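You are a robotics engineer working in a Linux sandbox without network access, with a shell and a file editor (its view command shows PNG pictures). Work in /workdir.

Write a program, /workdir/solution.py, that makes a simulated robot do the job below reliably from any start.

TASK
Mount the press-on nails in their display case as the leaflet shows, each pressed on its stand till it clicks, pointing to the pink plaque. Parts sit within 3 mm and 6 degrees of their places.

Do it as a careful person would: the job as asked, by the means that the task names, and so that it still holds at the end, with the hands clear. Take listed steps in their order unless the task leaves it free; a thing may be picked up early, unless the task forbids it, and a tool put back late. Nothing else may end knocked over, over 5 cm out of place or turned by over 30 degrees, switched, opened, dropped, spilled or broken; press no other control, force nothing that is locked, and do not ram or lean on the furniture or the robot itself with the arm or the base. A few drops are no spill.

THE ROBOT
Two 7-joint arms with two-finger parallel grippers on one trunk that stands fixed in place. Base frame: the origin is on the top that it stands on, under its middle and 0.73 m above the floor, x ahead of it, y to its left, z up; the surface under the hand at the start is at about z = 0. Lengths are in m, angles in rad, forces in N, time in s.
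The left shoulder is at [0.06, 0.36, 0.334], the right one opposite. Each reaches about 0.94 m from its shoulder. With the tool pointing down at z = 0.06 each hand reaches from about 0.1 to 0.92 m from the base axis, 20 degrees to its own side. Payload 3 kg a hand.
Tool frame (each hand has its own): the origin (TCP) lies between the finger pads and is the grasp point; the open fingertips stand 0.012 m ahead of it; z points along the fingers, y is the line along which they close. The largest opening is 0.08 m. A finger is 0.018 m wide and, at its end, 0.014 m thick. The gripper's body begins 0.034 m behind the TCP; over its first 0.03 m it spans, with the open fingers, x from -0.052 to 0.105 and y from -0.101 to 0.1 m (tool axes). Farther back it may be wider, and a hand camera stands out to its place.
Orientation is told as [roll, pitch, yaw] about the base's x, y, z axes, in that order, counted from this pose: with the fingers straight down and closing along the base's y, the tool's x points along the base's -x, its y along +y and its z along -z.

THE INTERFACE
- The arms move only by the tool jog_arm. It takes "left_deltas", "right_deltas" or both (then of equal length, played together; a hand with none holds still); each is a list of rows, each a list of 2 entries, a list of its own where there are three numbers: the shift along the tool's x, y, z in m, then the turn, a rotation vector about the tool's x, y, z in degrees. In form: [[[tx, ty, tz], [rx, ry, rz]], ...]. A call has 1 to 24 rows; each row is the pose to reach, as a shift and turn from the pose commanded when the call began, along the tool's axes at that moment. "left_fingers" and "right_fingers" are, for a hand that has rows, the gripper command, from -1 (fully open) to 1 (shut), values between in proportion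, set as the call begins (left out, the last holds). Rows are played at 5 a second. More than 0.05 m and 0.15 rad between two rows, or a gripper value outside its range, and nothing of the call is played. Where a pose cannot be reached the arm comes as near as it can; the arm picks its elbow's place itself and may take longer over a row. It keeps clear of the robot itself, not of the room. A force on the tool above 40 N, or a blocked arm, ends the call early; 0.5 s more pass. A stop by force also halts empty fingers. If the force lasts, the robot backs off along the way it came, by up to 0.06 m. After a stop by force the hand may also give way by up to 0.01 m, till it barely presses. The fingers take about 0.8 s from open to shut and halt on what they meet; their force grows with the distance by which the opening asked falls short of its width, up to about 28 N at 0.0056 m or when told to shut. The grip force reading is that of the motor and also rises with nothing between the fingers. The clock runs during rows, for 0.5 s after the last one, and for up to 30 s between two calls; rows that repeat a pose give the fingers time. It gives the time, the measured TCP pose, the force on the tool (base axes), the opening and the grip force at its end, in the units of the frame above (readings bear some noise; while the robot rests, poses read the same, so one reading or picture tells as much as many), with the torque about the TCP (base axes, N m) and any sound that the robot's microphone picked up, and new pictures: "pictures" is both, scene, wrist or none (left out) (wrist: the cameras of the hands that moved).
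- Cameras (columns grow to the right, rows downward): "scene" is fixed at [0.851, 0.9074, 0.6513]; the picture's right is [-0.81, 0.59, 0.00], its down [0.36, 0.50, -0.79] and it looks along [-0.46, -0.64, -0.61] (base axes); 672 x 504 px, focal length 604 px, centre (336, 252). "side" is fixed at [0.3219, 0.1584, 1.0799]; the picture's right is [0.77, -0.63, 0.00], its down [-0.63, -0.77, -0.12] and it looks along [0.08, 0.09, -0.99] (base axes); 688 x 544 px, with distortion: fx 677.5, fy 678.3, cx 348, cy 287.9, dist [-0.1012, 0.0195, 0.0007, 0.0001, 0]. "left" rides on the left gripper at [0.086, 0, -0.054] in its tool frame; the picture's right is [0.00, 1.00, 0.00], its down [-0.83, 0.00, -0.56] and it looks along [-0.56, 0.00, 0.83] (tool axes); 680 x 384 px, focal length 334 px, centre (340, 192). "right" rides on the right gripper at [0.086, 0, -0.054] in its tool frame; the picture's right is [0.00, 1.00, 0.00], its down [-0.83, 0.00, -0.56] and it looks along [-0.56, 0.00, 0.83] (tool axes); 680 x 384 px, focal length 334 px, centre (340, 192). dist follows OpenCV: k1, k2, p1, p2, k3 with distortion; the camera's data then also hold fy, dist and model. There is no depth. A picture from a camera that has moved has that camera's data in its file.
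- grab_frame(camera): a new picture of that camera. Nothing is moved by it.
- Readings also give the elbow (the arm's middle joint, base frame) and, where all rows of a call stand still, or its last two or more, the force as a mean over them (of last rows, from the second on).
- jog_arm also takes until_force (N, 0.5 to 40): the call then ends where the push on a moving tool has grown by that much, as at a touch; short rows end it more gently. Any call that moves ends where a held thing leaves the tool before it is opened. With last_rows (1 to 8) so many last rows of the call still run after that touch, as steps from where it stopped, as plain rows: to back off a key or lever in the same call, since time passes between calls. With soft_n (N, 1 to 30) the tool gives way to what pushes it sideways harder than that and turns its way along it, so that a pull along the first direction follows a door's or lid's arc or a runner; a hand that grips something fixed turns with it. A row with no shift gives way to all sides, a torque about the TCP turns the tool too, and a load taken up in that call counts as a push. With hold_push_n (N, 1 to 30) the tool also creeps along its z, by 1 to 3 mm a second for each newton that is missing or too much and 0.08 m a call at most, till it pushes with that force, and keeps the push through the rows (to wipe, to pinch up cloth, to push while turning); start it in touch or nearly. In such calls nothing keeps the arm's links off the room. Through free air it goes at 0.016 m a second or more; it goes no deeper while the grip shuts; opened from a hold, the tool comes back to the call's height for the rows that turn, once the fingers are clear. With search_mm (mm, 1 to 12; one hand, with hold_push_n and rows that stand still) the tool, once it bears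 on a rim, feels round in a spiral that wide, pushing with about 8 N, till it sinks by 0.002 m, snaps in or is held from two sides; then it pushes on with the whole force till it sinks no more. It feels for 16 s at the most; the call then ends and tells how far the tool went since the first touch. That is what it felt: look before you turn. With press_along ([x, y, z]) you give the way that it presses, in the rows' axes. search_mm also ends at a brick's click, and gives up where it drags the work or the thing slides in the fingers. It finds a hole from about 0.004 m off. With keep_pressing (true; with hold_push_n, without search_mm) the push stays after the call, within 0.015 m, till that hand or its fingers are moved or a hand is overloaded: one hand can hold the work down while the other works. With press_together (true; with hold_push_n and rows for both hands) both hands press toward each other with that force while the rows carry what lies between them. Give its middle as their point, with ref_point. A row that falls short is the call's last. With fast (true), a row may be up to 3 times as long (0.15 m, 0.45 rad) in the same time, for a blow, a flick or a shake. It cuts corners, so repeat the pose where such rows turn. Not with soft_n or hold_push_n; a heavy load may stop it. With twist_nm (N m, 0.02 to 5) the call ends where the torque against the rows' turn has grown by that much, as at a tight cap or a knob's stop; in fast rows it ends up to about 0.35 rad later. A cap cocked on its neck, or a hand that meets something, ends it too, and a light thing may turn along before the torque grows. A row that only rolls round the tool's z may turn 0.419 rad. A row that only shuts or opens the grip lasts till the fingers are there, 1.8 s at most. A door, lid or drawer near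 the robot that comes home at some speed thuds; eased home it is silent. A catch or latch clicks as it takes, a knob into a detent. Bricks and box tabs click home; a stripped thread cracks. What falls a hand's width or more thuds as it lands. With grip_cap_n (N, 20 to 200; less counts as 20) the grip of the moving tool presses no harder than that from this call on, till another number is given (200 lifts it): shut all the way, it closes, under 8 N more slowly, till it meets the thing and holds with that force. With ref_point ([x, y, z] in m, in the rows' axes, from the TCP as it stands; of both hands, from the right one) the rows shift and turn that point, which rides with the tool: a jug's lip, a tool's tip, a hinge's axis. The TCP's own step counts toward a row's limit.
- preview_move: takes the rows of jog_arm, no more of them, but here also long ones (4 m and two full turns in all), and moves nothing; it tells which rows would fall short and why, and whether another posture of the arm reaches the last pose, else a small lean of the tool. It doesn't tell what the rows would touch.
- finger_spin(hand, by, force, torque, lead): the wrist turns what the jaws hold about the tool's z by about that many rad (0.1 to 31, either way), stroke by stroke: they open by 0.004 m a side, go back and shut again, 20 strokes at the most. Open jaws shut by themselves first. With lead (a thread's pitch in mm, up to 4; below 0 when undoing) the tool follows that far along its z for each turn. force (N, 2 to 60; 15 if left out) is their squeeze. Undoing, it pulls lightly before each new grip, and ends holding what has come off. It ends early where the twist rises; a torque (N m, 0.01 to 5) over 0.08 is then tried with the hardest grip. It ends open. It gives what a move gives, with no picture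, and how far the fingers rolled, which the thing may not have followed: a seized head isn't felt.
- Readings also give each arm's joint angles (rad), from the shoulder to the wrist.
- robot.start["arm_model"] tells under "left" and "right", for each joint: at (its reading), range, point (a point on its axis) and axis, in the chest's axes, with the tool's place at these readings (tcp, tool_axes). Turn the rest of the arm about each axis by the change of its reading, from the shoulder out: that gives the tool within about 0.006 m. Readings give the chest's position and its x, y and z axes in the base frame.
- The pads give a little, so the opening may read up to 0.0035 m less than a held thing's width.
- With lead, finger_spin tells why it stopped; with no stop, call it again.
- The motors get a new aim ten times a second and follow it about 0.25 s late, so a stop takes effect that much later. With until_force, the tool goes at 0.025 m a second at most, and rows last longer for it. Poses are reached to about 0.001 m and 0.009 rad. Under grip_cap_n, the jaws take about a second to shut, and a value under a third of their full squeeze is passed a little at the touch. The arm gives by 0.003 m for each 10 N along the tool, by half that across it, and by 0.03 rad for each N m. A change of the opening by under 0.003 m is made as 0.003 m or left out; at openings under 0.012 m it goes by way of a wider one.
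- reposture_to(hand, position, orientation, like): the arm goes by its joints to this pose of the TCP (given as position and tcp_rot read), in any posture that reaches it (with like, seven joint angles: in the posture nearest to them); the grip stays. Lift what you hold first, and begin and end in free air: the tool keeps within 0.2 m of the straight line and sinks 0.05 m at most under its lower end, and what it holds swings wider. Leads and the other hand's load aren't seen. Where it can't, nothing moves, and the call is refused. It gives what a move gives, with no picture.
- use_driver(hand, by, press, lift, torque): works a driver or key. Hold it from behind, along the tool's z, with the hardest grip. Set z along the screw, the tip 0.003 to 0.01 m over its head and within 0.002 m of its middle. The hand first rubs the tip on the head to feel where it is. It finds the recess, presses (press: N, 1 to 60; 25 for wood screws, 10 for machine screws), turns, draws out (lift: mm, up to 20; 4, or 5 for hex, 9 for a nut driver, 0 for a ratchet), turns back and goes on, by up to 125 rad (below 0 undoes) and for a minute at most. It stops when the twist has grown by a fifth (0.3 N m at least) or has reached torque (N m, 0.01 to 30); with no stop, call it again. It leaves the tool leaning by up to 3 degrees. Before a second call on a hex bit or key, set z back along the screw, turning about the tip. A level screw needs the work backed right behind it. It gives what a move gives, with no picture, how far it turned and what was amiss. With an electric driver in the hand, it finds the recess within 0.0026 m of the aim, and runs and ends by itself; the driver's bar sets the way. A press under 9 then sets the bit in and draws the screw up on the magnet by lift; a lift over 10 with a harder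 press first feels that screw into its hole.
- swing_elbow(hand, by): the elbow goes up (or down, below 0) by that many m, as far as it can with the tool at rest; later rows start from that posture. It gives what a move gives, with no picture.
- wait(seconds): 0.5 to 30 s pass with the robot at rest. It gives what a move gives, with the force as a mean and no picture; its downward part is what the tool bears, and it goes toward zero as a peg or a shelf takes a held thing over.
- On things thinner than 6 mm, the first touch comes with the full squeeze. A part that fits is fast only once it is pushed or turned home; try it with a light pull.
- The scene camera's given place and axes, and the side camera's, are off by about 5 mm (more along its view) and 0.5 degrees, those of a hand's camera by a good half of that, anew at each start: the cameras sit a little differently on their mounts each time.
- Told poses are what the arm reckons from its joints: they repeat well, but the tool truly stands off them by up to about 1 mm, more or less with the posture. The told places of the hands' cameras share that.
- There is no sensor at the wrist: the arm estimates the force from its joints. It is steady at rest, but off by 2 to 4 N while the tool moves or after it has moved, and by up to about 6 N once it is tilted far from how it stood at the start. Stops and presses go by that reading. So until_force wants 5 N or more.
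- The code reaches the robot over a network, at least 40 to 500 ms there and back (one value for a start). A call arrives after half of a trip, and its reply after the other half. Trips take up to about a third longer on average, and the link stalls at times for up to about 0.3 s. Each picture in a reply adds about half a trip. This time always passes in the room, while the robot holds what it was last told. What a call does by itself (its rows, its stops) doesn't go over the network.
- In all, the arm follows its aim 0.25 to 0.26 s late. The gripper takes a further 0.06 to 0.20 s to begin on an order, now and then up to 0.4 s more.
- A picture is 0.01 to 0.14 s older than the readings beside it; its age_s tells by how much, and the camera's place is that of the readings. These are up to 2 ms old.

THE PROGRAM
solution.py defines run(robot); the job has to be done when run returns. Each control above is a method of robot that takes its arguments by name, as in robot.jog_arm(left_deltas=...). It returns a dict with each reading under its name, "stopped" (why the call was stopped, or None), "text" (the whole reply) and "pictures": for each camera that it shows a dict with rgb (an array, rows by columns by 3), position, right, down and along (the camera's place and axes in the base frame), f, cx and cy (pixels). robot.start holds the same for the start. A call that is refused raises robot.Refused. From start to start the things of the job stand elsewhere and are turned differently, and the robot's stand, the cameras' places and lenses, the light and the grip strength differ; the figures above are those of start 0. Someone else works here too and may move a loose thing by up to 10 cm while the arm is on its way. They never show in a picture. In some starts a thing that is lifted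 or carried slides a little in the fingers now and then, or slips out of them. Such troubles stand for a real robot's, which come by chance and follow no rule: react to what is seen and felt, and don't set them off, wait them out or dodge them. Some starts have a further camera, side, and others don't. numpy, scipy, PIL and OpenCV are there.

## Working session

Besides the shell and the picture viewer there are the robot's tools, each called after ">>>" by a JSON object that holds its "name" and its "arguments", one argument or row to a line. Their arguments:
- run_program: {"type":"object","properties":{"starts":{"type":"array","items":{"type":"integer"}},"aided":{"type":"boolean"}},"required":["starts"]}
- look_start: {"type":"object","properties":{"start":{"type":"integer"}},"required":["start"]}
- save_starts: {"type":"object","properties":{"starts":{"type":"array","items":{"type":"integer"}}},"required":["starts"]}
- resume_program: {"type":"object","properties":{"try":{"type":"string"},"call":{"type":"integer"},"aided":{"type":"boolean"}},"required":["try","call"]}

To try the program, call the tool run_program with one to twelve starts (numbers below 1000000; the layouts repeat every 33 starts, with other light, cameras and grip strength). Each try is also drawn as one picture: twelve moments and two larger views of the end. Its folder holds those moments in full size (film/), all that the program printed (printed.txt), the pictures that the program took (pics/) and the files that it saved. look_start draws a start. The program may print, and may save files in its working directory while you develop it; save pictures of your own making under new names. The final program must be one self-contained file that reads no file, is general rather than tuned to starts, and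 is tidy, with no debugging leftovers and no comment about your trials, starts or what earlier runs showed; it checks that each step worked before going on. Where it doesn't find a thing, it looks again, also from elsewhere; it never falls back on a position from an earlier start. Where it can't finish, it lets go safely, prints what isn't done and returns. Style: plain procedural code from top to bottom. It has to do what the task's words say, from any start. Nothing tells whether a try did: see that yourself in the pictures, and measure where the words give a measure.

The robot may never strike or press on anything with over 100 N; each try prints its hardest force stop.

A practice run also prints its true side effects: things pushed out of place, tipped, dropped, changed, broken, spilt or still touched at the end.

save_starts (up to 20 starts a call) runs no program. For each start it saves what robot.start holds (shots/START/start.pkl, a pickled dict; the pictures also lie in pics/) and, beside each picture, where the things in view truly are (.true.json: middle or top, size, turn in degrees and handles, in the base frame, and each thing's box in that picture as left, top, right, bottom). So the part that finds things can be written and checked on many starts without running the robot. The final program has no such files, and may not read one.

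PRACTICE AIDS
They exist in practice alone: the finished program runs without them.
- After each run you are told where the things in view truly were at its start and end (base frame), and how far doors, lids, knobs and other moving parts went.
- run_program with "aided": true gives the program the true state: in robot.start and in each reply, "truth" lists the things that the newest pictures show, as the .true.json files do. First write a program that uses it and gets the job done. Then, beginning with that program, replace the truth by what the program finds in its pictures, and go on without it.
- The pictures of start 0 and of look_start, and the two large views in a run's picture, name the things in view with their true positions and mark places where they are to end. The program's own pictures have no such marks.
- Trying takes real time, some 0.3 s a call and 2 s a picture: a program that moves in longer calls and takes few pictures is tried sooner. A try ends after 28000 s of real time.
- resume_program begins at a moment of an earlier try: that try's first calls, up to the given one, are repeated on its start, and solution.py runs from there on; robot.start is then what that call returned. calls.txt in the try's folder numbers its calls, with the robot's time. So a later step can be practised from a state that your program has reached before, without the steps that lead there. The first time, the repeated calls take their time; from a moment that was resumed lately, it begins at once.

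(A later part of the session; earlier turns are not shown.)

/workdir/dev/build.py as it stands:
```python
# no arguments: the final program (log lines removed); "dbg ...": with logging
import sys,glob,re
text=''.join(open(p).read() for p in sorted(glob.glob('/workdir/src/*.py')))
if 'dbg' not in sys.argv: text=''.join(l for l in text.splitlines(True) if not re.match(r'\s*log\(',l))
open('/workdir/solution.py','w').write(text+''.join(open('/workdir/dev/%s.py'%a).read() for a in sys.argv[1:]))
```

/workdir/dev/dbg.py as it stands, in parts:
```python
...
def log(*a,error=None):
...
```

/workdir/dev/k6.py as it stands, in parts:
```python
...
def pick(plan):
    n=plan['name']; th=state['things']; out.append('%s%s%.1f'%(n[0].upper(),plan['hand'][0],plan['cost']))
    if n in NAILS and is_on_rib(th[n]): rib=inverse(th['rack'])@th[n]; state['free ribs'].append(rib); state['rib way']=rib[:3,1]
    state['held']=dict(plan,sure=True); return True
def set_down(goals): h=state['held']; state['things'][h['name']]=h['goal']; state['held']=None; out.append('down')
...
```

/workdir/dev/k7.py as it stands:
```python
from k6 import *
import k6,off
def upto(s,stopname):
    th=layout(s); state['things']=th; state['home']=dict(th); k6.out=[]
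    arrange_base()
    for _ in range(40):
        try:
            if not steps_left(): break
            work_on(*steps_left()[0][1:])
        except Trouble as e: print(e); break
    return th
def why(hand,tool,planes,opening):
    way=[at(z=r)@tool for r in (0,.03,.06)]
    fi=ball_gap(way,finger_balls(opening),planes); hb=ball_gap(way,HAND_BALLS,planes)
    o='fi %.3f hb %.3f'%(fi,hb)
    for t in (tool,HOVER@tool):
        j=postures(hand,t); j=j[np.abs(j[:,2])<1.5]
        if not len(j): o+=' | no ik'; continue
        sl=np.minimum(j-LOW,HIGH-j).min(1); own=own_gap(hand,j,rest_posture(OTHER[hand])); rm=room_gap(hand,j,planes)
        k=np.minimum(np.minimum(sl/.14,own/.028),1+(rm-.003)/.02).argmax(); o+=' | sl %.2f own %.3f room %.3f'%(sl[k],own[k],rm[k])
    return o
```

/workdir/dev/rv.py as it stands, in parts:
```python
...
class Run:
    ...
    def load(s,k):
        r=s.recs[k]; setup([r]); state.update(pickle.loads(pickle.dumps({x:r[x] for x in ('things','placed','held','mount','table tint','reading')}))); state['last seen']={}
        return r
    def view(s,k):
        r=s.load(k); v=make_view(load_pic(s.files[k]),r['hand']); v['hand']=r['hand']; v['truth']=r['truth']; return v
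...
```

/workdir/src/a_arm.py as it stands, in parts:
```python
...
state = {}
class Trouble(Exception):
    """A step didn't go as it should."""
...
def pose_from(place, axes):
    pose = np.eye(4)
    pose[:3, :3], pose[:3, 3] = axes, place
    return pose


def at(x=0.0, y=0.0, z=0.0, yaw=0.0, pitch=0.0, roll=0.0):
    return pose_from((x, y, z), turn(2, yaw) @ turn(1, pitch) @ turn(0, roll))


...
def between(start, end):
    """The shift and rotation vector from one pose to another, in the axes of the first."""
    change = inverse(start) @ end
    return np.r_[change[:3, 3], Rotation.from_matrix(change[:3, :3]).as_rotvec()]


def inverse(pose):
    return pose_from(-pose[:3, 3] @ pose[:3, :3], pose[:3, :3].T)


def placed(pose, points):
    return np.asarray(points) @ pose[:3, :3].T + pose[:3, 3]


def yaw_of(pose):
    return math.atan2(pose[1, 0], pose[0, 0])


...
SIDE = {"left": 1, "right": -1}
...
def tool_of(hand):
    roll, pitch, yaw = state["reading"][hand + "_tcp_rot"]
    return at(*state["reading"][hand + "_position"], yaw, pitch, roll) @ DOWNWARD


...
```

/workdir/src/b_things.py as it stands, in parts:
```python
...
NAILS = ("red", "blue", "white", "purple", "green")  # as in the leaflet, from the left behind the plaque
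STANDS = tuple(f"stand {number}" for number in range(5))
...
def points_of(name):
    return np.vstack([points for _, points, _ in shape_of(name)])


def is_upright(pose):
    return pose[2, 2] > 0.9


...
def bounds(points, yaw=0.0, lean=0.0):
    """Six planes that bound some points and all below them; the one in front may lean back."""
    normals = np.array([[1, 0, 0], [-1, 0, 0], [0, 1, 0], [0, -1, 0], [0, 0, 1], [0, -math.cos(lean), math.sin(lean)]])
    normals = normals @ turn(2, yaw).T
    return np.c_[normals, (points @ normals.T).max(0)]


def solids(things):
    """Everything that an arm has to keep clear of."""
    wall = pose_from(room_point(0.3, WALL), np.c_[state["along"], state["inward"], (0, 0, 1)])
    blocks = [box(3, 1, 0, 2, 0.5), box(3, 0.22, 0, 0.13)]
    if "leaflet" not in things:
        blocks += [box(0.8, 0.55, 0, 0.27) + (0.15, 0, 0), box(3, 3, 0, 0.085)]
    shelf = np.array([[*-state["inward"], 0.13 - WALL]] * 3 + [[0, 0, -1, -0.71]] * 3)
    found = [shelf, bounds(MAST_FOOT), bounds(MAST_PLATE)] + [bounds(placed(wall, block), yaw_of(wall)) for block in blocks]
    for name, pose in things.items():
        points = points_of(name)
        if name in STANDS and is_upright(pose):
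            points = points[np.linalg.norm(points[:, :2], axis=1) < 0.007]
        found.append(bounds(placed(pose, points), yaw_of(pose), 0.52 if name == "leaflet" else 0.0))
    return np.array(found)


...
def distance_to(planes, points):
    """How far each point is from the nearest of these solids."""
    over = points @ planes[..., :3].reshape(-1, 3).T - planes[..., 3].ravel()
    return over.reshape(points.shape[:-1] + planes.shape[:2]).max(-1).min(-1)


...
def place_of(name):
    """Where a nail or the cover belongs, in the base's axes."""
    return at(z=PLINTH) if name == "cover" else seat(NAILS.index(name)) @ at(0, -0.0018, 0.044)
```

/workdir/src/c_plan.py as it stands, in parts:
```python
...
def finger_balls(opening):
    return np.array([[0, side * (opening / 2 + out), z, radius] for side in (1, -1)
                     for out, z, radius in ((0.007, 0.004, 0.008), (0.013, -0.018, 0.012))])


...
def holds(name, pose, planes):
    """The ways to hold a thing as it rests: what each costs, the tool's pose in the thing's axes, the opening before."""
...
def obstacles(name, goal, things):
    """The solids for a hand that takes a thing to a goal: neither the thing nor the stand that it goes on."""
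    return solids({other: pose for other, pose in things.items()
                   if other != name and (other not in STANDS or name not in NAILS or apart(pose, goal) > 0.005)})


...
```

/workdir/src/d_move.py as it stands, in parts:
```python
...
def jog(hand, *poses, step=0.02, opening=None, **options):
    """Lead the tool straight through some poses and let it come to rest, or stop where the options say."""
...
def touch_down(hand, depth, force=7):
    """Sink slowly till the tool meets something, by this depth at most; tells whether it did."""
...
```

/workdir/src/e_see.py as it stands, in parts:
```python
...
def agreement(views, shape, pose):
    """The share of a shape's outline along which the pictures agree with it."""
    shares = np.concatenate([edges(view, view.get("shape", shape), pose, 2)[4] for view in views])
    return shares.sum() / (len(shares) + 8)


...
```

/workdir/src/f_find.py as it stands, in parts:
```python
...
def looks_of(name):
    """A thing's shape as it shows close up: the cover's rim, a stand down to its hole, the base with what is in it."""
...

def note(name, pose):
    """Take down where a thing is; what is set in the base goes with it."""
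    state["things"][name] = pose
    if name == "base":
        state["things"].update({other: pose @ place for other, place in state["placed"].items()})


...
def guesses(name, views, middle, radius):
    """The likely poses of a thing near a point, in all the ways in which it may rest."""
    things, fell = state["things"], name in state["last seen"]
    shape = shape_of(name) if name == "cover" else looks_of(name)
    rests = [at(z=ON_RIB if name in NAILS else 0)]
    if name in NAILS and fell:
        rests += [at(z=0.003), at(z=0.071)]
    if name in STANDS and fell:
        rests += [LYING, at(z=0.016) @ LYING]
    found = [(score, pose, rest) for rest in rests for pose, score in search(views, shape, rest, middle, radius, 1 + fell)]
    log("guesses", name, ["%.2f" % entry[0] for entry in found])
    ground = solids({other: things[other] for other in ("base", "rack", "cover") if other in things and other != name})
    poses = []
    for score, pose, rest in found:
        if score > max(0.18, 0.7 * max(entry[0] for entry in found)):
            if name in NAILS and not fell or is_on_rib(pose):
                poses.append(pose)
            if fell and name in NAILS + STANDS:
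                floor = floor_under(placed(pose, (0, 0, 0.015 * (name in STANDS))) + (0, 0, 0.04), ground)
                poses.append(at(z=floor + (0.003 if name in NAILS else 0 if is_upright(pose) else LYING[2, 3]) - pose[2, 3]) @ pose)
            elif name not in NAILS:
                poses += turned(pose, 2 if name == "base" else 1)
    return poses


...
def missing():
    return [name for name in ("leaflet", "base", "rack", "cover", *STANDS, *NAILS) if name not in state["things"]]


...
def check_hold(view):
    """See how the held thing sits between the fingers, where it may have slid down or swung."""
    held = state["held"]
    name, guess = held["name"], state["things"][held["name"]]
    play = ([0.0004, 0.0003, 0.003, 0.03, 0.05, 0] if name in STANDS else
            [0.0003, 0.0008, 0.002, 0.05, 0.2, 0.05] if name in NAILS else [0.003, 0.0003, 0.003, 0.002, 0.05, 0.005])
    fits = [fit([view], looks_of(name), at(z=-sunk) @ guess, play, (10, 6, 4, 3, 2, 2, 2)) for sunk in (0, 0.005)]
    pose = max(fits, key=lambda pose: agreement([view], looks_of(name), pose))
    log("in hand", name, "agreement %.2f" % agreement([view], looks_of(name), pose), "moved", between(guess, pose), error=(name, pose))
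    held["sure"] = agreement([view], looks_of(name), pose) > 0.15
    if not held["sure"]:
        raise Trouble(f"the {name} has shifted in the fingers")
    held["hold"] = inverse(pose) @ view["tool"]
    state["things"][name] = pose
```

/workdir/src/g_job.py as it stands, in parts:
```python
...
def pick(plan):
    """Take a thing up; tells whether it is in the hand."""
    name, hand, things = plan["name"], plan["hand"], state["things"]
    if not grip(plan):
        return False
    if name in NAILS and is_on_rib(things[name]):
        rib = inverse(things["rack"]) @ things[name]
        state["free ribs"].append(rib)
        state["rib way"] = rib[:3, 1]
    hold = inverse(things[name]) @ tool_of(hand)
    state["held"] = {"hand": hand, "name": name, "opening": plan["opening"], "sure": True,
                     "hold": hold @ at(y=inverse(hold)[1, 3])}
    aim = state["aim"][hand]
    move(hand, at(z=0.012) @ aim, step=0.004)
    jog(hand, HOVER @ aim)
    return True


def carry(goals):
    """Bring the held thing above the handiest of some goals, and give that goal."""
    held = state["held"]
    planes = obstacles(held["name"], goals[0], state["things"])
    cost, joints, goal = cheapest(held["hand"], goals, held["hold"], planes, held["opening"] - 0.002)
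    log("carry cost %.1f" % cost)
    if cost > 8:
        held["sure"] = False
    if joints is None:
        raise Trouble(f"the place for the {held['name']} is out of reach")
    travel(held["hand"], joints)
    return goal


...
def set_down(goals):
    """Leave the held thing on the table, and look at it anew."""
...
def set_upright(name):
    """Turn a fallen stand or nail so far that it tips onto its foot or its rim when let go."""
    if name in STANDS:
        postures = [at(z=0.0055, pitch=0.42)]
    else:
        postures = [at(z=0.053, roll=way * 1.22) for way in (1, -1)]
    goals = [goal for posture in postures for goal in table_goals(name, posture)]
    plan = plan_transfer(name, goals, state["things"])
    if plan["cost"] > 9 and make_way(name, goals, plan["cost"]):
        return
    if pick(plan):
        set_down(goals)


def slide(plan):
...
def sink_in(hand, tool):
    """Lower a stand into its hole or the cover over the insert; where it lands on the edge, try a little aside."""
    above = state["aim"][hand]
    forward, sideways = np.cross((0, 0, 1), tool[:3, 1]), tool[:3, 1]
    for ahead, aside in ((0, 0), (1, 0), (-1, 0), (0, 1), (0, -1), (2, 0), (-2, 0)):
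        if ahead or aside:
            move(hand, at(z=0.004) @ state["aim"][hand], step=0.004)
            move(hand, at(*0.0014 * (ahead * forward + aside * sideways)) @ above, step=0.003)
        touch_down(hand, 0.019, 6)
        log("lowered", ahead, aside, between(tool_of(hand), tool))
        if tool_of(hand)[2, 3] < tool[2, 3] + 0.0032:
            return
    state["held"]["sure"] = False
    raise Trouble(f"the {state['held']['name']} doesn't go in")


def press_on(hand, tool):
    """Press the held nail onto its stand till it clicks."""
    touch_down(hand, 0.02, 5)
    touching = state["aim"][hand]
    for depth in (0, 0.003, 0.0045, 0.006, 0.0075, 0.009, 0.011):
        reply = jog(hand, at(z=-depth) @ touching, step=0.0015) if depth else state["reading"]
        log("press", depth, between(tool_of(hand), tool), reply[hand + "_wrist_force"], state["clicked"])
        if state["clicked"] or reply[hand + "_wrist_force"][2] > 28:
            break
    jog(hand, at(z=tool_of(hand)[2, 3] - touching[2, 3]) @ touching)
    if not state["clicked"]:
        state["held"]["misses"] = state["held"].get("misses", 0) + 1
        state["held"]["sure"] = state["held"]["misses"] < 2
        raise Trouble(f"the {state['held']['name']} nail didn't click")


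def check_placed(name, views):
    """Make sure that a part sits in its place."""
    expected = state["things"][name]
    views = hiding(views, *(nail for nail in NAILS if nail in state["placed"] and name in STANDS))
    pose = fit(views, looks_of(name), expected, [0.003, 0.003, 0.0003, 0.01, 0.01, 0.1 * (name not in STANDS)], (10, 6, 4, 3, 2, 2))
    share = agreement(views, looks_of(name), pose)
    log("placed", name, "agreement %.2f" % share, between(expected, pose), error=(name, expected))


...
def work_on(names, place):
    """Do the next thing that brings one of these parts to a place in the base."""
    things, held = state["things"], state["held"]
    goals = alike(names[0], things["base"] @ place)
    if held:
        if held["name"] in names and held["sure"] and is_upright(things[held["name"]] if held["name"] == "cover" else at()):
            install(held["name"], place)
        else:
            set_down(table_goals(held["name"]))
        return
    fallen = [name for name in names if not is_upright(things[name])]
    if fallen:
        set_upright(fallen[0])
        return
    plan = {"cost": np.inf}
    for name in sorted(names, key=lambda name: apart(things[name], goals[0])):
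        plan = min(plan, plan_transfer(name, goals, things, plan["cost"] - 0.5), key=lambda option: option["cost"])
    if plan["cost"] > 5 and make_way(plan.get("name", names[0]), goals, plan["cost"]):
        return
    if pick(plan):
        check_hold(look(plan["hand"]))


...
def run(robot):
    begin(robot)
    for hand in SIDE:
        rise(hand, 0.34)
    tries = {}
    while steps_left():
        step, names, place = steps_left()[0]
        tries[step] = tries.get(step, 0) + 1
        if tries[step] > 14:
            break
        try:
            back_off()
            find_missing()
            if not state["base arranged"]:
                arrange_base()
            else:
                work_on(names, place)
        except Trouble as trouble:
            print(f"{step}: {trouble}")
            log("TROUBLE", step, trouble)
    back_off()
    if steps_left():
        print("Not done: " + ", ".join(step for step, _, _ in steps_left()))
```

```bash
cd /workdir && cat runs/029_start13/log.txt | grep -n '^#' | cut -c1-200 | sed -n '1,200p' | awk 'NR>40 && NR<95'
```

```text
66:# fits green ['0.63', '0.59']
67:# found green | err -0.9 -0.8 -0.9 yaw 6 tilt 0 true tilt 0
68:# base awkwardness 9.3
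69:# base then 4.3 False
70:# plan stand 3 right cost 1.3 lean -0.00
85:# fits stand 3 ['0.60']
86:# confirm stand 3 agreement 0.60 moved [-1.7 1.7 -0.0 mm 0.0 0.0 0.0 deg] | err 0.4 0.4 1.2 yaw 0 tilt 0 true tilt 0
89:# fits stand 3 ['0.56']
90:# confirm stand 3 agreement 0.51 moved [0.0 -0.1 0.1 mm 0.0 -0.0 -0.0 deg] | err 0.3 0.4 1.3 yaw 0 tilt 0 true tilt 0
92:# before grip [-0.3 0.8 -0.3 mm 0.2 -0.1 -0.1 deg]
94:# after grip [-0.3 0.7 -0.2 mm 0.2 -0.1 -0.1 deg] 0.0108
98:# in hand stand 3 agreement 0.68 moved [0.1 0.1 -0.5 mm 0.5 1.4 -0.0 deg] | err 0.2 -0.8 0.6 yaw 0 tilt 1 true tilt 0
100:# carry cost 0.1
104:# in hand stand 3 agreement 0.68 moved [0.0 -0.0 -0.0 mm -0.0 0.1 -0.0 deg] | err 0.6 1.1 1.3 yaw 0 tilt 0 true tilt 1
105:# fits base ['0.71', '0.64', '0.46']
106:# confirm base agreement 0.71 moved [0.6 0.8 -0.5 mm 0.0 -0.0 -0.2 deg] | err 0.4 -0.3 7.7 yaw 0 tilt 0 true tilt 0
109:# in hand stand 3 agreement 0.60 moved [0.0 0.0 -0.1 mm -0.0 0.1 -0.0 deg] | err 0.0 0.7 0.6 yaw 0 tilt 0 true tilt 1
110:# fits base ['0.67']
111:# confirm base agreement 0.59 moved [0.0 -0.4 -1.1 mm -0.0 -0.1 0.0 deg] | err 0.2 0.0 6.6 yaw 0 tilt 0 true tilt 0
114:# lowered 0 0 [0.7 0.3 -0.1 mm -0.1 -0.1 -0.0 deg]
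119:# fits base ['0.76', '0.34', '0.33']
120:# confirm base agreement 0.76 moved [-0.0 0.0 -0.2 mm -0.0 -0.0 -0.1 deg] | err 0.2 0.0 6.4 yaw -0 tilt 0 true tilt 0
121:# placed stand 3 agreement 0.68 [-0.3 -0.3 0.0 mm -0.2 0.1 -0.0 deg] | err -0.1 -0.2 0.9 yaw 0 tilt 0 true tilt 0
122:# plan stand 4 right cost 1.6 lean -0.00
127:# fits stand 4 ['0.67']
128:# confirm stand 4 agreement 0.67 moved [1.2 0.8 -0.1 mm 0.0 -0.0 -0.0 deg] | err 0.3 0.4 1.1 yaw 0 tilt 0 true tilt 0
131:# fits stand 4 ['0.67']
132:# confirm stand 4 agreement 0.63 moved [0.0 -0.1 -0.2 mm 0.0 -0.0 0.0 deg] | err 0.3 0.3 0.9 yaw 0 tilt 0 true tilt 0
134:# before grip [-0.2 0.2 0.4 mm 0.1 0.0 -0.1 deg]
136:# after grip [-0.2 0.2 0.4 mm 0.1 0.0 -0.1 deg] 0.0109
140:# in hand stand 4 agreement 0.64 moved [0.1 -0.0 0.0 mm 0.2 1.3 0.0 deg] | err 0.9 0.1 0.5 yaw 0 tilt 1 true tilt 0
142:# carry cost 0.3
146:# in hand stand 4 agreement 0.65 moved [0.0 0.0 -0.1 mm -0.0 0.6 0.0 deg] | err -0.5 -0.8 0.9 yaw 0 tilt 1 true tilt 1
147:# fits base ['0.73', '0.51', '0.31']
148:# confirm base agreement 0.73 moved [-0.6 -0.1 -0.1 mm -0.0 0.0 -0.0 deg] | err 0.6 0.5 6.4 yaw -0 tilt 0 true tilt 0
151:# in hand stand 4 agreement 0.68 moved [0.0 0.1 -0.0 mm 0.1 -0.1 -0.0 deg] | err -0.3 -0.4 1.1 yaw 0 tilt 0 true tilt 2
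152:# fits base ['0.67']
153:# confirm base agreement 0.64 moved [0.0 -0.1 0.0 mm 0.0 0.1 0.1 deg] | err 0.4 0.6 6.4 yaw 0 tilt 0 true tilt 0
156:# lowered 0 0 [-0.0 0.3 0.2 mm -0.1 0.2 -0.2 deg]
161:# fits base ['0.78', '0.49', '0.45']
162:# confirm base agreement 0.78 moved [-0.3 0.0 -0.1 mm 0.0 0.0 0.1 deg] | err 0.6 -0.2 6.4 yaw 0 tilt 0 true tilt 0
163:# placed stand 4 agreement 0.61 [-0.5 -0.1 0.0 mm 0.1 0.1 0.0 deg] | err -0.1 0.2 0.9 yaw 0 tilt 0 true tilt 0
164:# plan stand 1 right cost 1.5 lean -0.25
169:# fits stand 1 ['0.69']
170:# confirm stand 1 agreement 0.69 moved [0.8 -0.8 0.1 mm 0.0 0.0 0.0 deg] | err 0.2 -0.2 1.2 yaw 0 tilt 0 true tilt 0
173:# fits stand 1 ['0.64']
174:# confirm stand 1 agreement 0.60 moved [-0.0 0.1 0.3 mm 0.0 -0.0 0.0 deg] | err 0.1 -0.2 1.5 yaw 0 tilt 0 true tilt 0
176:# before grip [0.1 -0.0 0.1 mm 0.0 -0.1 0.0 deg]
178:# after grip [-0.0 0.1 0.2 mm 0.0 -0.1 0.0 deg] 0.0108
182:# in hand stand 1 agreement 0.66 moved [0.1 -0.0 0.1 mm 0.1 -0.8 -0.0 deg] | err -0.3 -0.2 1.9 yaw 0 tilt 1 true tilt 0
183:# carry cost 0.1
186:# in hand stand 1 agreement 0.63 moved [0.1 -0.0 0.0 mm -0.0 -0.0 -0.0 deg] | err -0.2 -0.1 1.2 yaw 0 tilt 0 true tilt 1
187:# fits base ['0.66', '0.60', '0.59']
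188:# confirm base agreement 0.66 moved [0.7 -0.2 -0.4 mm 0.0 -0.0 -0.0 deg] | err -0.1 -0.6 6.0 yaw 0 tilt 0 true tilt 0
```

```bash
cd /workdir && cat > dev/lg.sh <<'E'
#!/bin/bash
# lg.sh run pattern before after [max] : compact log excerpt
grep -E -B${3:-0} -A${4:-0} -m${5:-99} "$2" runs/$1/log.txt | sed -E "s/'(left|right)_//g; s/jog_arm/jog/; s/reposture_to/rep/; s/; the commanded pose is now the measured one//; s/, /,/g; s/'like': \[[^]]*\]//; s/ w ([0-9.]+) \[[^]]*\]/ w \1/; s/'deltas': //; s/deltas': //" | cut -c1-${W:-260}
E
dev/lg.sh 029_start13 TROUBLE 16 22 1
```

```text
104 rep r {'position': [0.324,-0.32,0.331],} -> 176.1 [0.3244,-0.3204,0.3305] [0.004,0.004,0.751] F [0.0,-2.5,-0.7] w 0.0188 []
105 rep l {'position': [0.544,0.408,0.114],} -> 179.3 [0.5436,0.4085,0.1146] [0.0,0.499,0.789] F [0.3,-1.0,0.5] w 0.08 []
106 jog l {(2,[[0.0,0.0,0.0],[0.0,0.0,0.0]]),fingers': 0.15} -> 181.5 [0.5441,0.4078,0.1146] [0.0,0.499,0.789] F [0.4,-0.7,0.0] w 0.0339 []
107 picture 32 left
# fits stand 2 ['0.68']
# confirm stand 2 agreement 0.68 moved [0.8 -2.4 0.0 mm -0.0 -0.0 -0.0 deg] | err 0.1 -0.5 1.0 yaw 0 tilt 0 true tilt 0
108 jog l {(5,[[-0.0271,-0.0024,0.0479],[0.0,-0.0,0.0]])} -> 183.3 [0.5466,0.407,0.0591] [0.0,0.499,0.789] F [-0.5,-0.8,-0.7] w 0.0339 []
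109 picture 33 left
# fits stand 2 ['0.65']
# confirm stand 2 agreement 0.61 moved [0.3 -0.0 0.0 mm -0.0 -0.0 -0.0 deg] | err 0.4 -0.3 1.1 yaw 0 tilt 0 true tilt 0
110 jog l {(9,[[-0.017,-0.0,0.0305],[0.0,-0.0,0.0]]),'until_force': 12} -> 185.9 [0.5469,0.4067,0.0248] [0.0,0.499,0.789] F [0.4,-0.7,-0.8] w 0.0339 []
# before grip [-0.2 0.4 0.2 mm -0.1 0.1 0.2 deg]
111 jog l {(2,[[0.0,0.0,0.0],[0.0,0.0,0.0]]),fingers': 1.0} -> 187.1 [0.5469,0.4067,0.0259] [0.0,0.497,0.789] F [-0.2,0.3,1.8] w 0.011 []
# after grip [-0.8 0.4 1.2 mm -0.1 0.2 0.2 deg] 0.011
112 jog l {(5,[[0.0058,-0.0,-0.0105],[0.0,0.0,0.0]])} -> 188.7 [0.5465,0.4067,0.0361] [0.0,0.499,0.789] F [-0.5,-0.5,-0.3] w 0.011 []
113 jog l {(5,[[0.0374,-0.0,-0.0685],[0.0,0.0,0.0]])} -> 190.0 [0.5462,0.4071,0.1136] [0.0,0.497,0.789] F [-0.5,-0.4,-1.7] w 0.0 ['stopped in row 5 (left hand): the held thing left the tool']
# TROUBLE stand in hole 4 the stand 2 slipped out of the fingers
114 jog l {(2,[[0.0031,0.0,-0.0056],[0.0,0.0,0.0]])} -> 191.0 [0.5461,0.4072,0.1196] [0.0,0.499,0.789] F [-1.4,0.4,-0.1] w 0.0 []
115 rep l {'position': [0.587,0.488,0.207],} -> 192.4 [0.587,0.488,0.2074] [0.0,0.588,1.573] F [-1.0,-2.1,-3.0] w 0.0 []
116 picture 34 left
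117 rep l {'position': [0.522,0.398,0.207],} -> 193.8 [0.522,0.3979,0.2076] [0.002,0.585,1.045] F [-0.7,-2.0,-1.2] w 0.0 []
118 picture 35 left
# guesses stand 2 ['0.44','0.11','0.25','0.24','0.20','0.19']
# fits stand 2 ['0.04']
119 rep l {'position': [0.431,0.569,0.347],} -> 196.2 [0.4313,0.5696,0.3474] [0.002,0.592,1.574] F [-0.6,-3.1,-1.0] w 0.0 []
120 picture 36 left
121 rep l {'position': [0.628,0.387,0.347],} -> 198.2 [0.6282,0.3861,0.3468] [0.003,0.585,1.049] F [-0.6,-1.3,-2.2] w 0.0 []
122 picture 37 left
123 rep l {'position': [0.444,0.175,0.347],} -> 200.2 [0.4433,0.1753,0.3471] [0.003,0.588,0.529] F [-0.6,-0.5,-0.3] w 0.0 []
124 picture 38 left
125 rep l {'position': [0.251,-0.042,0.347],} -> 202.9 [0.2517,-0.0422,0.3469] [-0.002,0.592,-0.002] F [-0.9,-0.8,0.3] w 0.0 []
126 picture 39 left
127 rep l {'position': [0.069,0.115,0.347],} -> 205.8 [0.0685,0.1149,0.3472] [-0.002,0.59,-0.525] F [1.3,-0.9,1.3] w 0.0 []
128 picture 40 left
129 rep l {'position': [0.272,0.332,0.347],} -> 208.6 [0.2723,0.3333,0.3474] [-0.005,0.592,-0.003] F [-1.3,-0.6,0.7] w 0.0 []
130 picture 41 left
# guesses stand 2 ['0.39','0.12','0.21','0.18','0.17','0.15']
# fits stand 2 ['0.14']
131 rep l {'position': [0.491,0.651,0.347],} -> 213.8 [0.4912,0.6506,0.3472] [-0.009,0.59,-0.005] F [-1.1,1.1,0.1] w 0.0 []
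```

```bash
cd /workdir && dev/lg.sh 029_start29 "plan red" 0 62 1 | grep -v "^# fits"
```

```text
# plan red right cost 1.8 lean -0.15
157 rep l {'position': [0.193,0.838,0.289],} -> 256.3 [0.1923,0.8379,0.2893] [-0.009,0.009,0.503] F [0.6,-0.9,0.2] w 0.0191 []
158 rep r {'position': [0.197,0.046,0.121],} -> 261.0 [0.1965,0.0458,0.1204] [0.0,-0.152,-1.454] F [0.0,-0.3,1.8] w 0.0189 []
159 jog r {(2,[[0.0,0.0,0.0],[0.0,0.0,0.0]]),fingers': 0.358} -> 262.2 [0.1966,0.0459,0.1206] [0.0,-0.152,-1.449] F [-0.4,-1.4,1.9] w 0.0258 []
160 picture 44 right
# confirm red agreement 0.68 moved [1.4 0.8 -0.0 mm -0.0 -0.0 -1.0 deg] | err -0.5 -0.5 0.0 yaw -2 tilt 0 true tilt 0
161 jog r {(5,[[0.0097,-0.0014,0.0694],[0.1559,0.006,1.0162]])} -> 264.3 [0.1961,0.0447,0.0507] [0.002,-0.152,-1.464] F [0.8,-0.2,0.8] w 0.0258 []
162 picture 45 right
# confirm red agreement 0.74 moved [-0.2 -0.1 0.1 mm -0.0 -0.0 1.7 deg] | err -0.3 -0.4 0.1 yaw -0 tilt 0 true tilt 0
163 jog r {(5,[[0.003,0.0002,0.0196],[-0.2417,0.0261,-1.6791]]),'until_force': 12} -> 266.4 [0.1959,0.0447,0.0312] [0.002,-0.152,-1.44] F [-0.1,-0.1,1.3] w 0.0258 []
# before grip [0.6 0.0 0.0 mm 0.1 0.1 -0.1 deg]
164 jog r {(2,[[0.0,0.0,0.0],[0.0,0.0,0.0]]),fingers': 1.0} -> 267.7 [0.196,0.0447,0.0312] [0.002,-0.15,-1.442] F [-0.1,-0.1,1.3] w 0.0153 []
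# after grip [0.6 -0.1 0.0 mm 0.1 0.0 -0.2 deg] 0.0153
165 jog r {(4,[[-0.0018,-0.0,-0.0119],[0.0,0.0,0.0]])} -> 269.1 [0.1954,0.0445,0.0432] [0.002,-0.15,-1.44] F [-0.3,0.0,0.4] w 0.0153 []
166 jog r {(5,[[-0.0116,-0.0,-0.0771],[0.0,0.0,0.0]])} -> 270.8 [0.1956,0.0446,0.1208] [0.002,-0.152,-1.442] F [0.4,0.5,0.5] w 0.0153 []
167 picture 46 right
# in hand red agreement 0.39 moved [-0.0 -0.0 -0.2 mm 0.8 -0.9 0.3 deg] | err -0.6 -0.4 -0.4 yaw -0 tilt 1 true tilt 1
# carry cost 0.3
168 rep r {'position': [0.379,0.279,0.149],} -> 276.7 [0.3792,0.2784,0.1491] [0.026,-0.138,1.059] F [0.8,-1.2,-0.4] w 0.0153 []
169 picture 47 right
# in hand red agreement 0.59 moved [-0.0 0.0 0.3 mm -0.3 -4.9 0.3 deg] | err -0.8 -0.3 0.2 yaw -0 tilt 4 true tilt 3
# confirm base agreement 0.66 moved [-0.6 -1.1 -0.5 mm -0.0 0.0 0.0 deg] | err -1.2 -0.0 5.7 yaw 1 tilt 0 true tilt 0
170 jog r {(6,[[0.0101,-0.001,0.065],[-4.8132,-0.2477,0.9699]]),'until_force': 12} -> 281.1 [0.3786,0.278,0.0836] [0.108,-0.14,1.046] F [1.7,-0.7,0.5] w 0.0153 []
171 picture 48 right
# in hand red agreement 0.57 moved [-0.0 -0.0 -0.0 mm -0.1 -0.7 0.0 deg] | err -0.5 0.3 -0.3 yaw 1 tilt 1 true tilt 7
# confirm base agreement 0.55 moved [0.1 -0.0 -0.4 mm 0.0 -0.0 0.0 deg] | err -1.1 -0.1 5.3 yaw 1 tilt 0 true tilt 0
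172 jog r {(2,[[0.0016,-0.0013,0.0113],[-0.6734,-0.1305,0.0877]]),'until_force': 8} -> 283.0 [0.3781,0.2782,0.0718] [0.12,-0.143,1.044] F [1.3,-1.3,-0.2] w 0.0153 []
173 jog r {(8,[[0.0028,-0.0024,0.0197],[0.0,0.0,0.0]]),'until_force': 5} -> 285.0 [0.3787,0.2781,0.0608] [0.119,-0.145,1.044] F [0.5,-0.9,2.5] w 0.0153 ["stopped in row 7 (right hand): the force on the tool changed by as much as was asked; the commanded pose n
# press 0 [0.6 -0.1 2.8 mm -0.1 0.1 0.1 deg] [0.5,-0.9,2.5] False
174 jog r {(4,[[0.0004,-0.0004,0.0029],[0.0,0.0,0.0]])} -> 286.5 [0.3786,0.2783,0.06] [0.119,-0.147,1.044] F [1.1,0.0,6.2] w 0.0153 []
# press 0.003 [0.6 -0.2 2.0 mm -0.1 0.3 0.1 deg] [1.1,0.0,6.2] False
175 jog r {(2,[[0.0002,-0.0002,0.0015],[0.0,0.0,0.0]])} -> 287.6 [0.3787,0.2787,0.0599] [0.119,-0.147,1.044] F [0.6,-0.7,8.3] w 0.0153 []
# press 0.0045 [1.0 -0.3 1.8 mm -0.1 0.3 0.1 deg] [0.6,-0.7,8.3] False
176 jog r {(2,[[0.0002,-0.0002,0.0015],[0.0,0.0,0.0]])} -> 288.7 [0.3788,0.2785,0.0586] [0.12,-0.149,1.044] F [0.4,-1.3,10.1] w 0.0153 []
# press 0.006 [0.6 0.1 0.6 mm -0.0 0.4 0.1 deg] [0.4,-1.3,10.1] False
177 jog r {(3,[[0.0002,-0.0002,0.0015],[0.0,0.0,0.0]])} -> 289.9 [0.379,0.2786,0.0586] [0.12,-0.149,1.044] F [0.2,-1.7,11.7] w 0.0153 []
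# press 0.0075 [0.8 0.2 0.6 mm -0.0 0.4 0.1 deg] [0.2,-1.7,11.7] False
178 jog r {(2,[[0.0002,-0.0002,0.0015],[0.0,0.0,0.0]])} -> 291.0 [0.3795,0.2792,0.0588] [0.119,-0.15,1.044] F [-0.9,-2.2,14.7] w 0.0153 []
# press 0.009 [1.6 0.3 0.7 mm -0.1 0.4 0.1 deg] [-0.9,-2.2,14.7] False
179 jog r {(3,[[0.0003,-0.0002,0.002],[0.0,0.0,0.0]])} -> 292.3 [0.3793,0.2791,0.0587] [0.119,-0.152,1.044] F [-1.7,-3.4,17.4] w 0.0153 []
# press 0.011 [1.4 0.2 0.6 mm -0.1 0.5 0.1 deg] [-1.7,-3.4,17.4] False
180 jog r {(2,[[-0.0013,0.001,-0.0087],[0.0,0.0,0.0]])} -> 293.3 [0.3787,0.2779,0.0585] [0.121,-0.145,1.043] F [-0.4,-0.8,3.1] w 0.0153 []
# TROUBLE red nail the red nail didn't click
181 jog r {(5,[[-0.0089,0.0072,-0.0602],[0.0,0.0,0.0]])} -> 295.0 [0.3788,0.278,0.1194] [0.12,-0.143,1.044] F [0.5,-1.0,-1.5] w 0.0153 []
# carry cost 0.4
182 rep r {'position': [0.378,0.278,0.148],} -> 296.1 [0.3785,0.2784,0.148] [0.12,-0.143,1.044] F [0.6,-2.2,-0.7] w 0.0153 []
183 picture 49 right
# in hand red agreement 0.54 moved [-0.0 -0.0 0.2 mm 0.1 -0.8 0.0 deg] | err -0.7 -0.2 0.3 yaw -0 tilt 1 true tilt 7
# confirm base agreement 0.71 moved [-0.0 0.7 -0.1 mm 0.0 0.0 -0.3 deg] | err -0.8 0.5 5.2 yaw 0 tilt 0 true tilt 0
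184 jog r {(6,[[0.0081,-0.0078,0.0643],[-0.7502,0.0171,0.5051]]),'until_force': 12} -> 300.4 [0.3796,0.2788,0.0827] [0.136,-0.138,1.033] F [1.6,-0.5,0.0] w 0.0153 []
185 picture 50 right
# in hand red agreement 0.55 moved [-0.0 -0.0 0.0 mm -0.0 -0.5 0.1 deg] | err -0.6 0.2 -0.0 yaw 0 tilt 0 true tilt 7
# confirm base agreement 0.54 moved [0.1 -0.2 -0.1 mm -0.0 -0.0 0.2 deg] | err -0.8 0.3 5.1 yaw 0 tilt 0 true tilt 0
186 jog r {(2,[[0.002,-0.0016,0.0108],[-0.4405,0.0306,-0.0701]]),'until_force': 8} -> 302.4 [0.3785,0.2778,0.0714] [0.14,-0.143,1.032] F [1.0,-1.3,1.3] w 0.0153 []
187 jog r {(8,[[0.0028,-0.0028,0.0196],[0.0,0.0,0.0]]),'until_force': 5} -> 304.4 [0.3791,0.2788,0.0606] [0.138,-0.145,1.031] F [1.4,-2.5,2.4] w 0.0153 ["stopped in row 7 (right hand): the force on the tool changed by as much as was asked; the commanded pose n
# press 0 [0.7 -0.3 3.0 mm -0.3 0.3 -0.2 deg] [1.4,-2.5,2.4] False
188 jog r {(4,[[0.0004,-0.0004,0.0029],[0.0,0.0,0.0]])} -> 305.9 [0.3791,0.2785,0.0598] [0.138,-0.146,1.033] F [0.4,-0.2,4.9] w 0.0153 []
```

```bash
cd /workdir && dev/lg.sh 029_start32 "^# (found|make way|plan|press)" | head -50; cat > /tmp/t.py <<'E'
import sys; sys.path.insert(0,'/workdir/dev')
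from rv import *
from k7 import why
r=Run('029_start32'); r.load(len(r.recs)-1); th=state['things']
print({k:(np.round(v[:3,3],3).tolist(),round(math.degrees(yaw_of(v)))) for k,v in th.items()})
name='white'; goal=th['base']@place_of(name); pl=obstacles(name,goal,th)
for e,hold,op in holds(name,th[name],pl)[:3]:
    for h in SIDE: print(h,why(h,th[name]@hold,pl,op),'||',why(h,goal@hold,pl,op-.002))
E
python3 /tmp/t.py
```

```text
# found leaflet | err -4.8 1.2 -0.5 yaw 0 tilt 0 true tilt 0
--
# found base | err -1.0 1.8 6.9 yaw 1 tilt 0 true tilt 0
--
# found rack | err 0.9 0.1 -5.7 yaw 179 tilt 0 true tilt 0
--
# found cover | err -1.7 0.9 -0.1 yaw -0 tilt 0 true tilt 0
--
# found stand 0 | err -1.2 0.4 1.1 yaw 0 tilt 0 true tilt 0
--
# found stand 1 | err -0.7 0.2 1.2 yaw 0 tilt 0 true tilt 0
--
# found stand 2 | err -1.0 1.7 1.1 yaw 0 tilt 0 true tilt 0
--
# found stand 3 | err -1.7 1.1 1.1 yaw 0 tilt 0 true tilt 0
--
# found stand 4 | err -0.9 1.1 1.1 yaw 0 tilt 0 true tilt 0
--
# found red | err -0.1 -2.1 0.2 yaw -4 tilt 0 true tilt 0
--
# found blue | err -2.8 -0.7 0.4 yaw -2 tilt 0 true tilt 0
--
# found white | err -2.2 2.5 0.2 yaw 176 tilt 0 true tilt 0
--
# found purple | err 1.5 -0.2 0.2 yaw -1 tilt 0 true tilt 0
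--
# found green | err -1.1 -0.0 -0.7 yaw -4 tilt 0 true tilt 0
--
# plan stand 2 right cost 0.7 lean -0.00
--
# plan stand 4 right cost 1.1 lean -0.00
--
# plan stand 0 left cost 1.1 lean 0.25
--
# plan stand 3 left cost 1.1 lean 0.25
--
# plan stand 1 right cost 1.7 lean 0.25
--
# plan red right cost 1.5 lean -0.00
--
# press 0 [0.3 -0.4 0.9 mm -0.1 -0.0 0.2 deg] [-0.2,0.7,0.7] False
--
# press 0.003 [0.6 -0.5 0.7 mm -0.1 -0.0 0.2 deg] [-0.9,0.2,6.4] False
--
# press 0.0045 [0.3 -1.2 0.8 mm -0.1 -0.2 0.2 deg] [-1.0,-0.8,9.0] False
--
# press 0.006 [0.2 -0.9 0.5 mm 0.0 -0.1 0.2 deg] [-0.6,-1.5,12.8] False
--
# press 0.0075 [-0.0 -1.6 0.5 mm 0.2 -0.1 0.2 deg] [-0.7,-2.3,15.3] False
--
{'leaflet': ([0.63, -0.032, 0.0], -136), 'base': ([0.349, 0.226, -0.0], 41), 'rack': ([0.232, -0.034, 0.0], 31), 'cover': ([0.48, 0.079, -0.0], 27), 'stand 0': ([0.349, 0.226, 0.014], 11), 'stand 1': ([0.406, 0.276, 0.014], 56), 'stand 2': ([0.292, 0.176, 0.014], 101), 'stand 3': ([0.378, 0.251, 0.014], -4), 'stand 4': ([0.32, 0.201, 0.014], 26), 'red': ([0.293, 0.175, 0.058], 41), 'blue': ([0.322, 0.2, 0.058], 41), 'white': ([0.237, 0.031, 0.03], -152), 'purple': ([0.235, -0.081, 0.03], 31), 'green': ([0.203, 0.01, 0.03], -152)}
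left fi 0.003 hb 0.029 | sl 0.43 own 0.106 room 0.029 | sl 0.27 own 0.090 room 0.072 || fi 0.000 hb 0.029 | sl 0.22 own 0.085 room 0.029 | sl 0.17 own 0.033 room 0.116
right fi 0.003 hb 0.029 | sl 0.53 own 0.069 room 0.029 | sl 0.32 own 0.085 room 0.072 || fi 0.000 hb 0.029 | sl 1.02 own 0.085 room 0.029 | sl 0.92 own 0.134 room 0.104
left fi 0.003 hb 0.023 | sl 0.48 own 0.128 room 0.023 | sl 0.34 own 0.121 room 0.076 || fi 0.000 hb 0.023 | sl 0.30 own 0.099 room 0.023 | sl 0.12 own 0.117 room 0.113
right fi 0.003 hb 0.023 | sl 0.43 own 0.137 room 0.023 | sl 0.39 own 0.119 room 0.076 || fi 0.000 hb 0.023 | sl 0.99 own 0.096 room 0.023 | sl 0.84 own 0.114 room 0.113
left fi 0.003 hb 0.030 | sl 0.35 own 0.091 room 0.030 | sl 0.20 own 0.088 room 0.067 || fi 0.000 hb 0.030 | sl 0.29 own 0.061 room 0.030 | sl 0.28 own 0.058 room 0.102
right fi 0.003 hb 0.030 | sl 0.48 own 0.126 room 0.030 | sl 0.33 own 0.139 room 0.033 || fi 0.000 hb 0.030 | sl 1.04 own 0.103 room 0.030 | sl 1.07 own 0.140 room 0.085
```

```bash
cd /workdir && cat >> /tmp/t.py <<'E'
e,hold,op=holds(name,th[name],pl)[0]; print(np.round(hold,4))
for n in th:
    p=bounds(placed(th[n],points_of(n)),yaw_of(th[n]))[None]
    b=finger_balls(op-.002); print(n,(1000*(distance_to(p,placed(goal@hold,b[:,:3]))-b[:,3])).round(1), (1000*(distance_to(solids({n:th[n],'leaflet':th['leaflet']}),placed(goal@hold,b[:,:3]))-b[:,3])).round(1))
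E
python3 /tmp/t.py | tail -18
```

```text
[[-0. -1. -0.  0.]
 [-1.  0.  0.  0.]
 [-0.  0. -1.  0.]
 [ 0.  0.  0.  1.]]
leaflet [277.5 273.9 275.5 271.2] [253.3 244.7 275.5 271.8]
base [25.8 43.8 25.9 43.9] [25.8 43.8 25.9 43.9]
rack [147.8 137.8 183.4 185.3] [147.8 137.8 183.4 185.3]
cover [151.3 145.9 160.1 157.6] [151.3 145.9 160.1 157.6]
stand 0 [-3.2  4.  -3.5  4. ] [1.8 4.  1.5 4. ]
stand 1 [71.8 73.6 37.  27.2] [76.8 78.6 41.9 32.2]
stand 2 [31.  21.8 62.3 63.4] [36.  26.8 67.3 68.5]
stand 3 [20.8 21.1 -4.7  4. ] [25.8 26.1  0.3  4. ]
stand 4 [ 0.2  4.  35.  36.8] [ 5.2  4.  40.  41.8]
red [41.1 31.1 77.2 79.2] [41.1 31.1 77.2 79.2]
blue [ 4.5  3.2 40.6 42.6] [ 4.5  3.2 40.6 42.6]
white [157.2 147.4 192.4 194.2] [157.2 147.4 192.4 194.2]
purple [221.3 211.4 256.8 258.7] [221.3 211.4 256.8 258.7]
green [197.2 187.3 232.3 234.1] [197.2 187.3 232.3 234.1]
```

```bash
cd /workdir && grep -h "^# press.*True" runs/0*/log.txt; grep -h -B1 "snap" runs/025*/log.txt | grep snap | sed -E 's/.* F (\[[^]]*\]).*/\1/' | head -20; dev/lg.sh 029_start29 "^# press" | tail -16 | grep press
```

```text
# press 0.009 [0.2 -1.5 -0.3 mm 0.0 -0.2 0.2 deg] [-1.7, -3.2, 17.9] True
# press 0.009 [-0.4 -1.7 -0.4 mm 0.3 -0.0 0.0 deg] [-2.2, -3.3, 17.2] True
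[0.3, -2.9, 23.3]
# press 0.0165 [1.5 -0.8 -1.0 mm 0.1 0.2 -0.1 deg] [0.3, -2.9, 23.3] snap
[-1.5, -5.7, 16.9]
# press 0.018 [0.4 1.4 -0.5 mm -0.1 0.2 0.0 deg] [-1.5, -5.7, 16.9] snap
[-1.4, -3.4, 18.3]
# press 0.018 [0.5 1.3 -0.7 mm -0.4 0.0 -0.4 deg] [-1.4, -3.4, 18.3] snap
[-4.0, -5.9, 18.8]
# press 0.0165 [-0.9 -1.3 0.7 mm 0.5 -0.1 -0.1 deg] [-4.0, -5.9, 18.8] snap
[-2.2, -3.6, 23.8]
# press 0.018 [0.6 1.3 -0.9 mm -0.3 0.1 -0.0 deg] [-2.2, -3.6, 23.8] snap
[-3.3, -3.6, 19.8]
# press 0.018 [0.9 0.7 -1.3 mm -0.2 0.1 -0.3 deg] [-3.3, -3.6, 19.8] snap
[-0.7, -6.2, 16.7]
# press 0.018 [-0.3 0.3 -0.9 mm -0.2 -0.5 0.1 deg] [-0.7, -6.2, 16.7] snap
[-0.6, -4.3, 27.2]
# press 0.018 [0.6 -0.1 -0.4 mm -0.2 0.4 -0.3 deg] [-0.6, -4.3, 27.2] snap
[-4.1, -0.7, 25.7]
# press 0.0165 [0.9 0.9 0.3 mm -0.2 0.0 -0.1 deg] [-4.1, -0.7, 25.7] snap
[-2.4, -4.7, 26.0]
# press 0.018 [-0.9 0.1 -0.4 mm -0.0 -0.3 -0.1 deg] [-2.4, -4.7, 26.0] snap
# press 0.011 [1.4 0.2 0.6 mm -0.1 0.5 0.1 deg] [-1.7,-3.4,17.4] False
# press 0 [0.7 -0.3 3.0 mm -0.3 0.3 -0.2 deg] [1.4,-2.5,2.4] False
# press 0.003 [0.3 -0.0 2.2 mm -0.3 0.3 -0.1 deg] [0.4,-0.2,4.9] False
# press 0.0045 [1.3 -0.1 2.0 mm -0.3 0.3 -0.1 deg] [0.0,-1.0,7.1] False
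# press 0.006 [1.0 0.0 0.9 mm -0.1 0.4 -0.1 deg] [-0.2,-2.0,9.1] False
# press 0.0075 [1.1 0.3 0.9 mm -0.3 0.5 -0.2 deg] [-0.2,-2.6,10.9] False
# press 0.009 [1.5 0.1 0.8 mm -0.3 0.6 -0.2 deg] [-0.4,-3.7,14.9] False
# press 0.011 [1.6 0.1 0.8 mm -0.3 0.7 -0.1 deg] [-2.0,-3.9,17.4] False
```

```bash
cd /workdir && python3 - <<'E'
s=open('src/b_things.py').read()
s=s.replace('''        points = points_of(name)
        if name in STANDS and is_upright(pose):
            points = points[np.linalg.norm(points[:, :2], axis=1) < 0.007]
        found.append(bounds(placed(pose, points), yaw_of(pose), 0.52 if name == "leaflet" else 0.0))
''','''        points, yaw = points_of(name), heading(pose)
        if name in STANDS and is_upright(pose):
            points, yaw = points[np.linalg.norm(points[:, :2], axis=1) < 0.007], yaw_of(things.get("base", pose))
        found.append(bounds(placed(pose, points), yaw, 0.52 if name == "leaflet" else 0.0))
''').replace("heading(pose)","yaw_of(pose)")
open('src/b_things.py','w').write(s)

s=open('src/f_find.py').read()
s=s.replace('''for other in ("base", "rack", "cover") if other in things and other != name})''','''for other in ("leaflet", "base", "rack", "cover") if other in things})''')
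s=s.replace('''        note(name, pose)
        state["home"][name] = pose
''','''        note(name, pose)
        before = state["last seen"].get(name, pose)
        state["home"][name] = pose @ inverse(before) @ state["home"].get(name, before)
''')
s=s.replace('''    name, guess = held["name"], state["things"][held["name"]]
''','''    name, guess = held["name"], view["tool"] @ inverse(held["as taken"])
''').replace("[0.0003, 0.0008, 0.002, 0.05, 0.2, 0.05] if name in NAILS","[0.0003, 0.0008, 0.002, 0.02, 0.01, 0.05] if name in NAILS")
open('src/f_find.py','w').write(s)

s=open('src/g_job.py').read()
s=s.replace('''    state["held"] = {"hand": hand, "name": name, "opening": plan["opening"], "sure": True,
                     "hold": hold @ at(y=inverse(hold)[1, 3])}
''','''    hold = hold @ at(y=inverse(hold)[1, 3])
    state["held"] = {"hand": hand, "name": name, "opening": plan["opening"], "hold": hold, "as taken": hold, "misses": 0}
''')
s=s.replace('''    if cost > 8:
        held["sure"] = False
    if joints is None:
        raise''','''    if joints is None:
        held["misses"] += 2
        raise''')
s=s.replace('''    state["held"]["sure"] = False
    raise Trouble(f"the {state['held']['name']} doesn't go in")''','''    state["held"]["misses"] += 1
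    raise Trouble(f"the {state['held']['name']} doesn't go in")''')
s=s.replace("((0, 0), (1, 0), (-1, 0), (0, 1), (0, -1), (2, 0), (-2, 0))","((0, 0), (1, 0), (-1, 0), (0, 1), (0, -1))")
old=s[s.index("def press_on("):s.index("def check_placed(")]
new='''def press_on(hand, tool):
    """Press the held nail onto its stand, harder and harder, till it clicks; the arm's sideways give is made up for."""
    touch_down(hand, 0.02, 5)
    touching = aim = state["aim"][hand]
    while not state["clicked"] and state["reading"][hand + "_wrist_force"][2] < 31 and aim[2, 3] > touching[2, 3] - 0.025:
        aim = at(*0.5 * (tool - tool_of(hand))[:2, 3], -0.0022) @ aim
        jog(hand, aim)
        log("press", between(tool_of(hand), tool), state["reading"][hand + "_wrist_force"], state["clicked"])
    jog(hand, pose_from(tool_of(hand)[:3, 3], touching[:3, :3]))
    if not state["clicked"]:
        state["held"]["misses"] += 1
        raise Trouble(f"the {state['held']['name']} nail didn't click")


'''
s=s.replace(old,new)
s=s.replace('''        if held["name"] in names and held["sure"] and is_upright(things[held["name"]] if held["name"] == "cover" else at()):
''','''        if held["name"] in names and held["misses"] < 2 and is_upright(state["last seen"].get(held["name"], at())):
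''').replace(' and is_upright(state["last seen"].get(held["name"], at())):',':')
s=s.replace('''    if pick(plan):
        set_down(goals)
''','''    if pick(plan):
        state["held"]["misses"] = 2
        set_down(goals)
''')
s=s.replace('''        tries[step] = tries.get(step, 0) + 1
        if tries[step] > 14:''','''        tries[step] = tries.get(step, 0) + (4 if step in tries and missing() and tries[step] > 3 else 1)
        if tries[step] > 14:''')
open('src/g_job.py','w').write(s)
s=open('src/f_find.py').read()
s=s.replace('''    held["sure"] = agreement([view], looks_of(name), pose) > 0.15
    if not held["sure"]:
''','''    if agreement([view], looks_of(name), pose) < 0.15:
        held["misses"] += 1
''')
open('src/f_find.py','w').write(s)
E
sed -i "s/sure=True/misses=0/" dev/k6.py; python3 dev/build.py dbg; grep -n "sure" src/*.py
```

```text
src/d_move.py:140:    """Jog through free air, and make sure of getting there."""
src/g_job.py:239:    """Make sure that a part sits in its place."""
```

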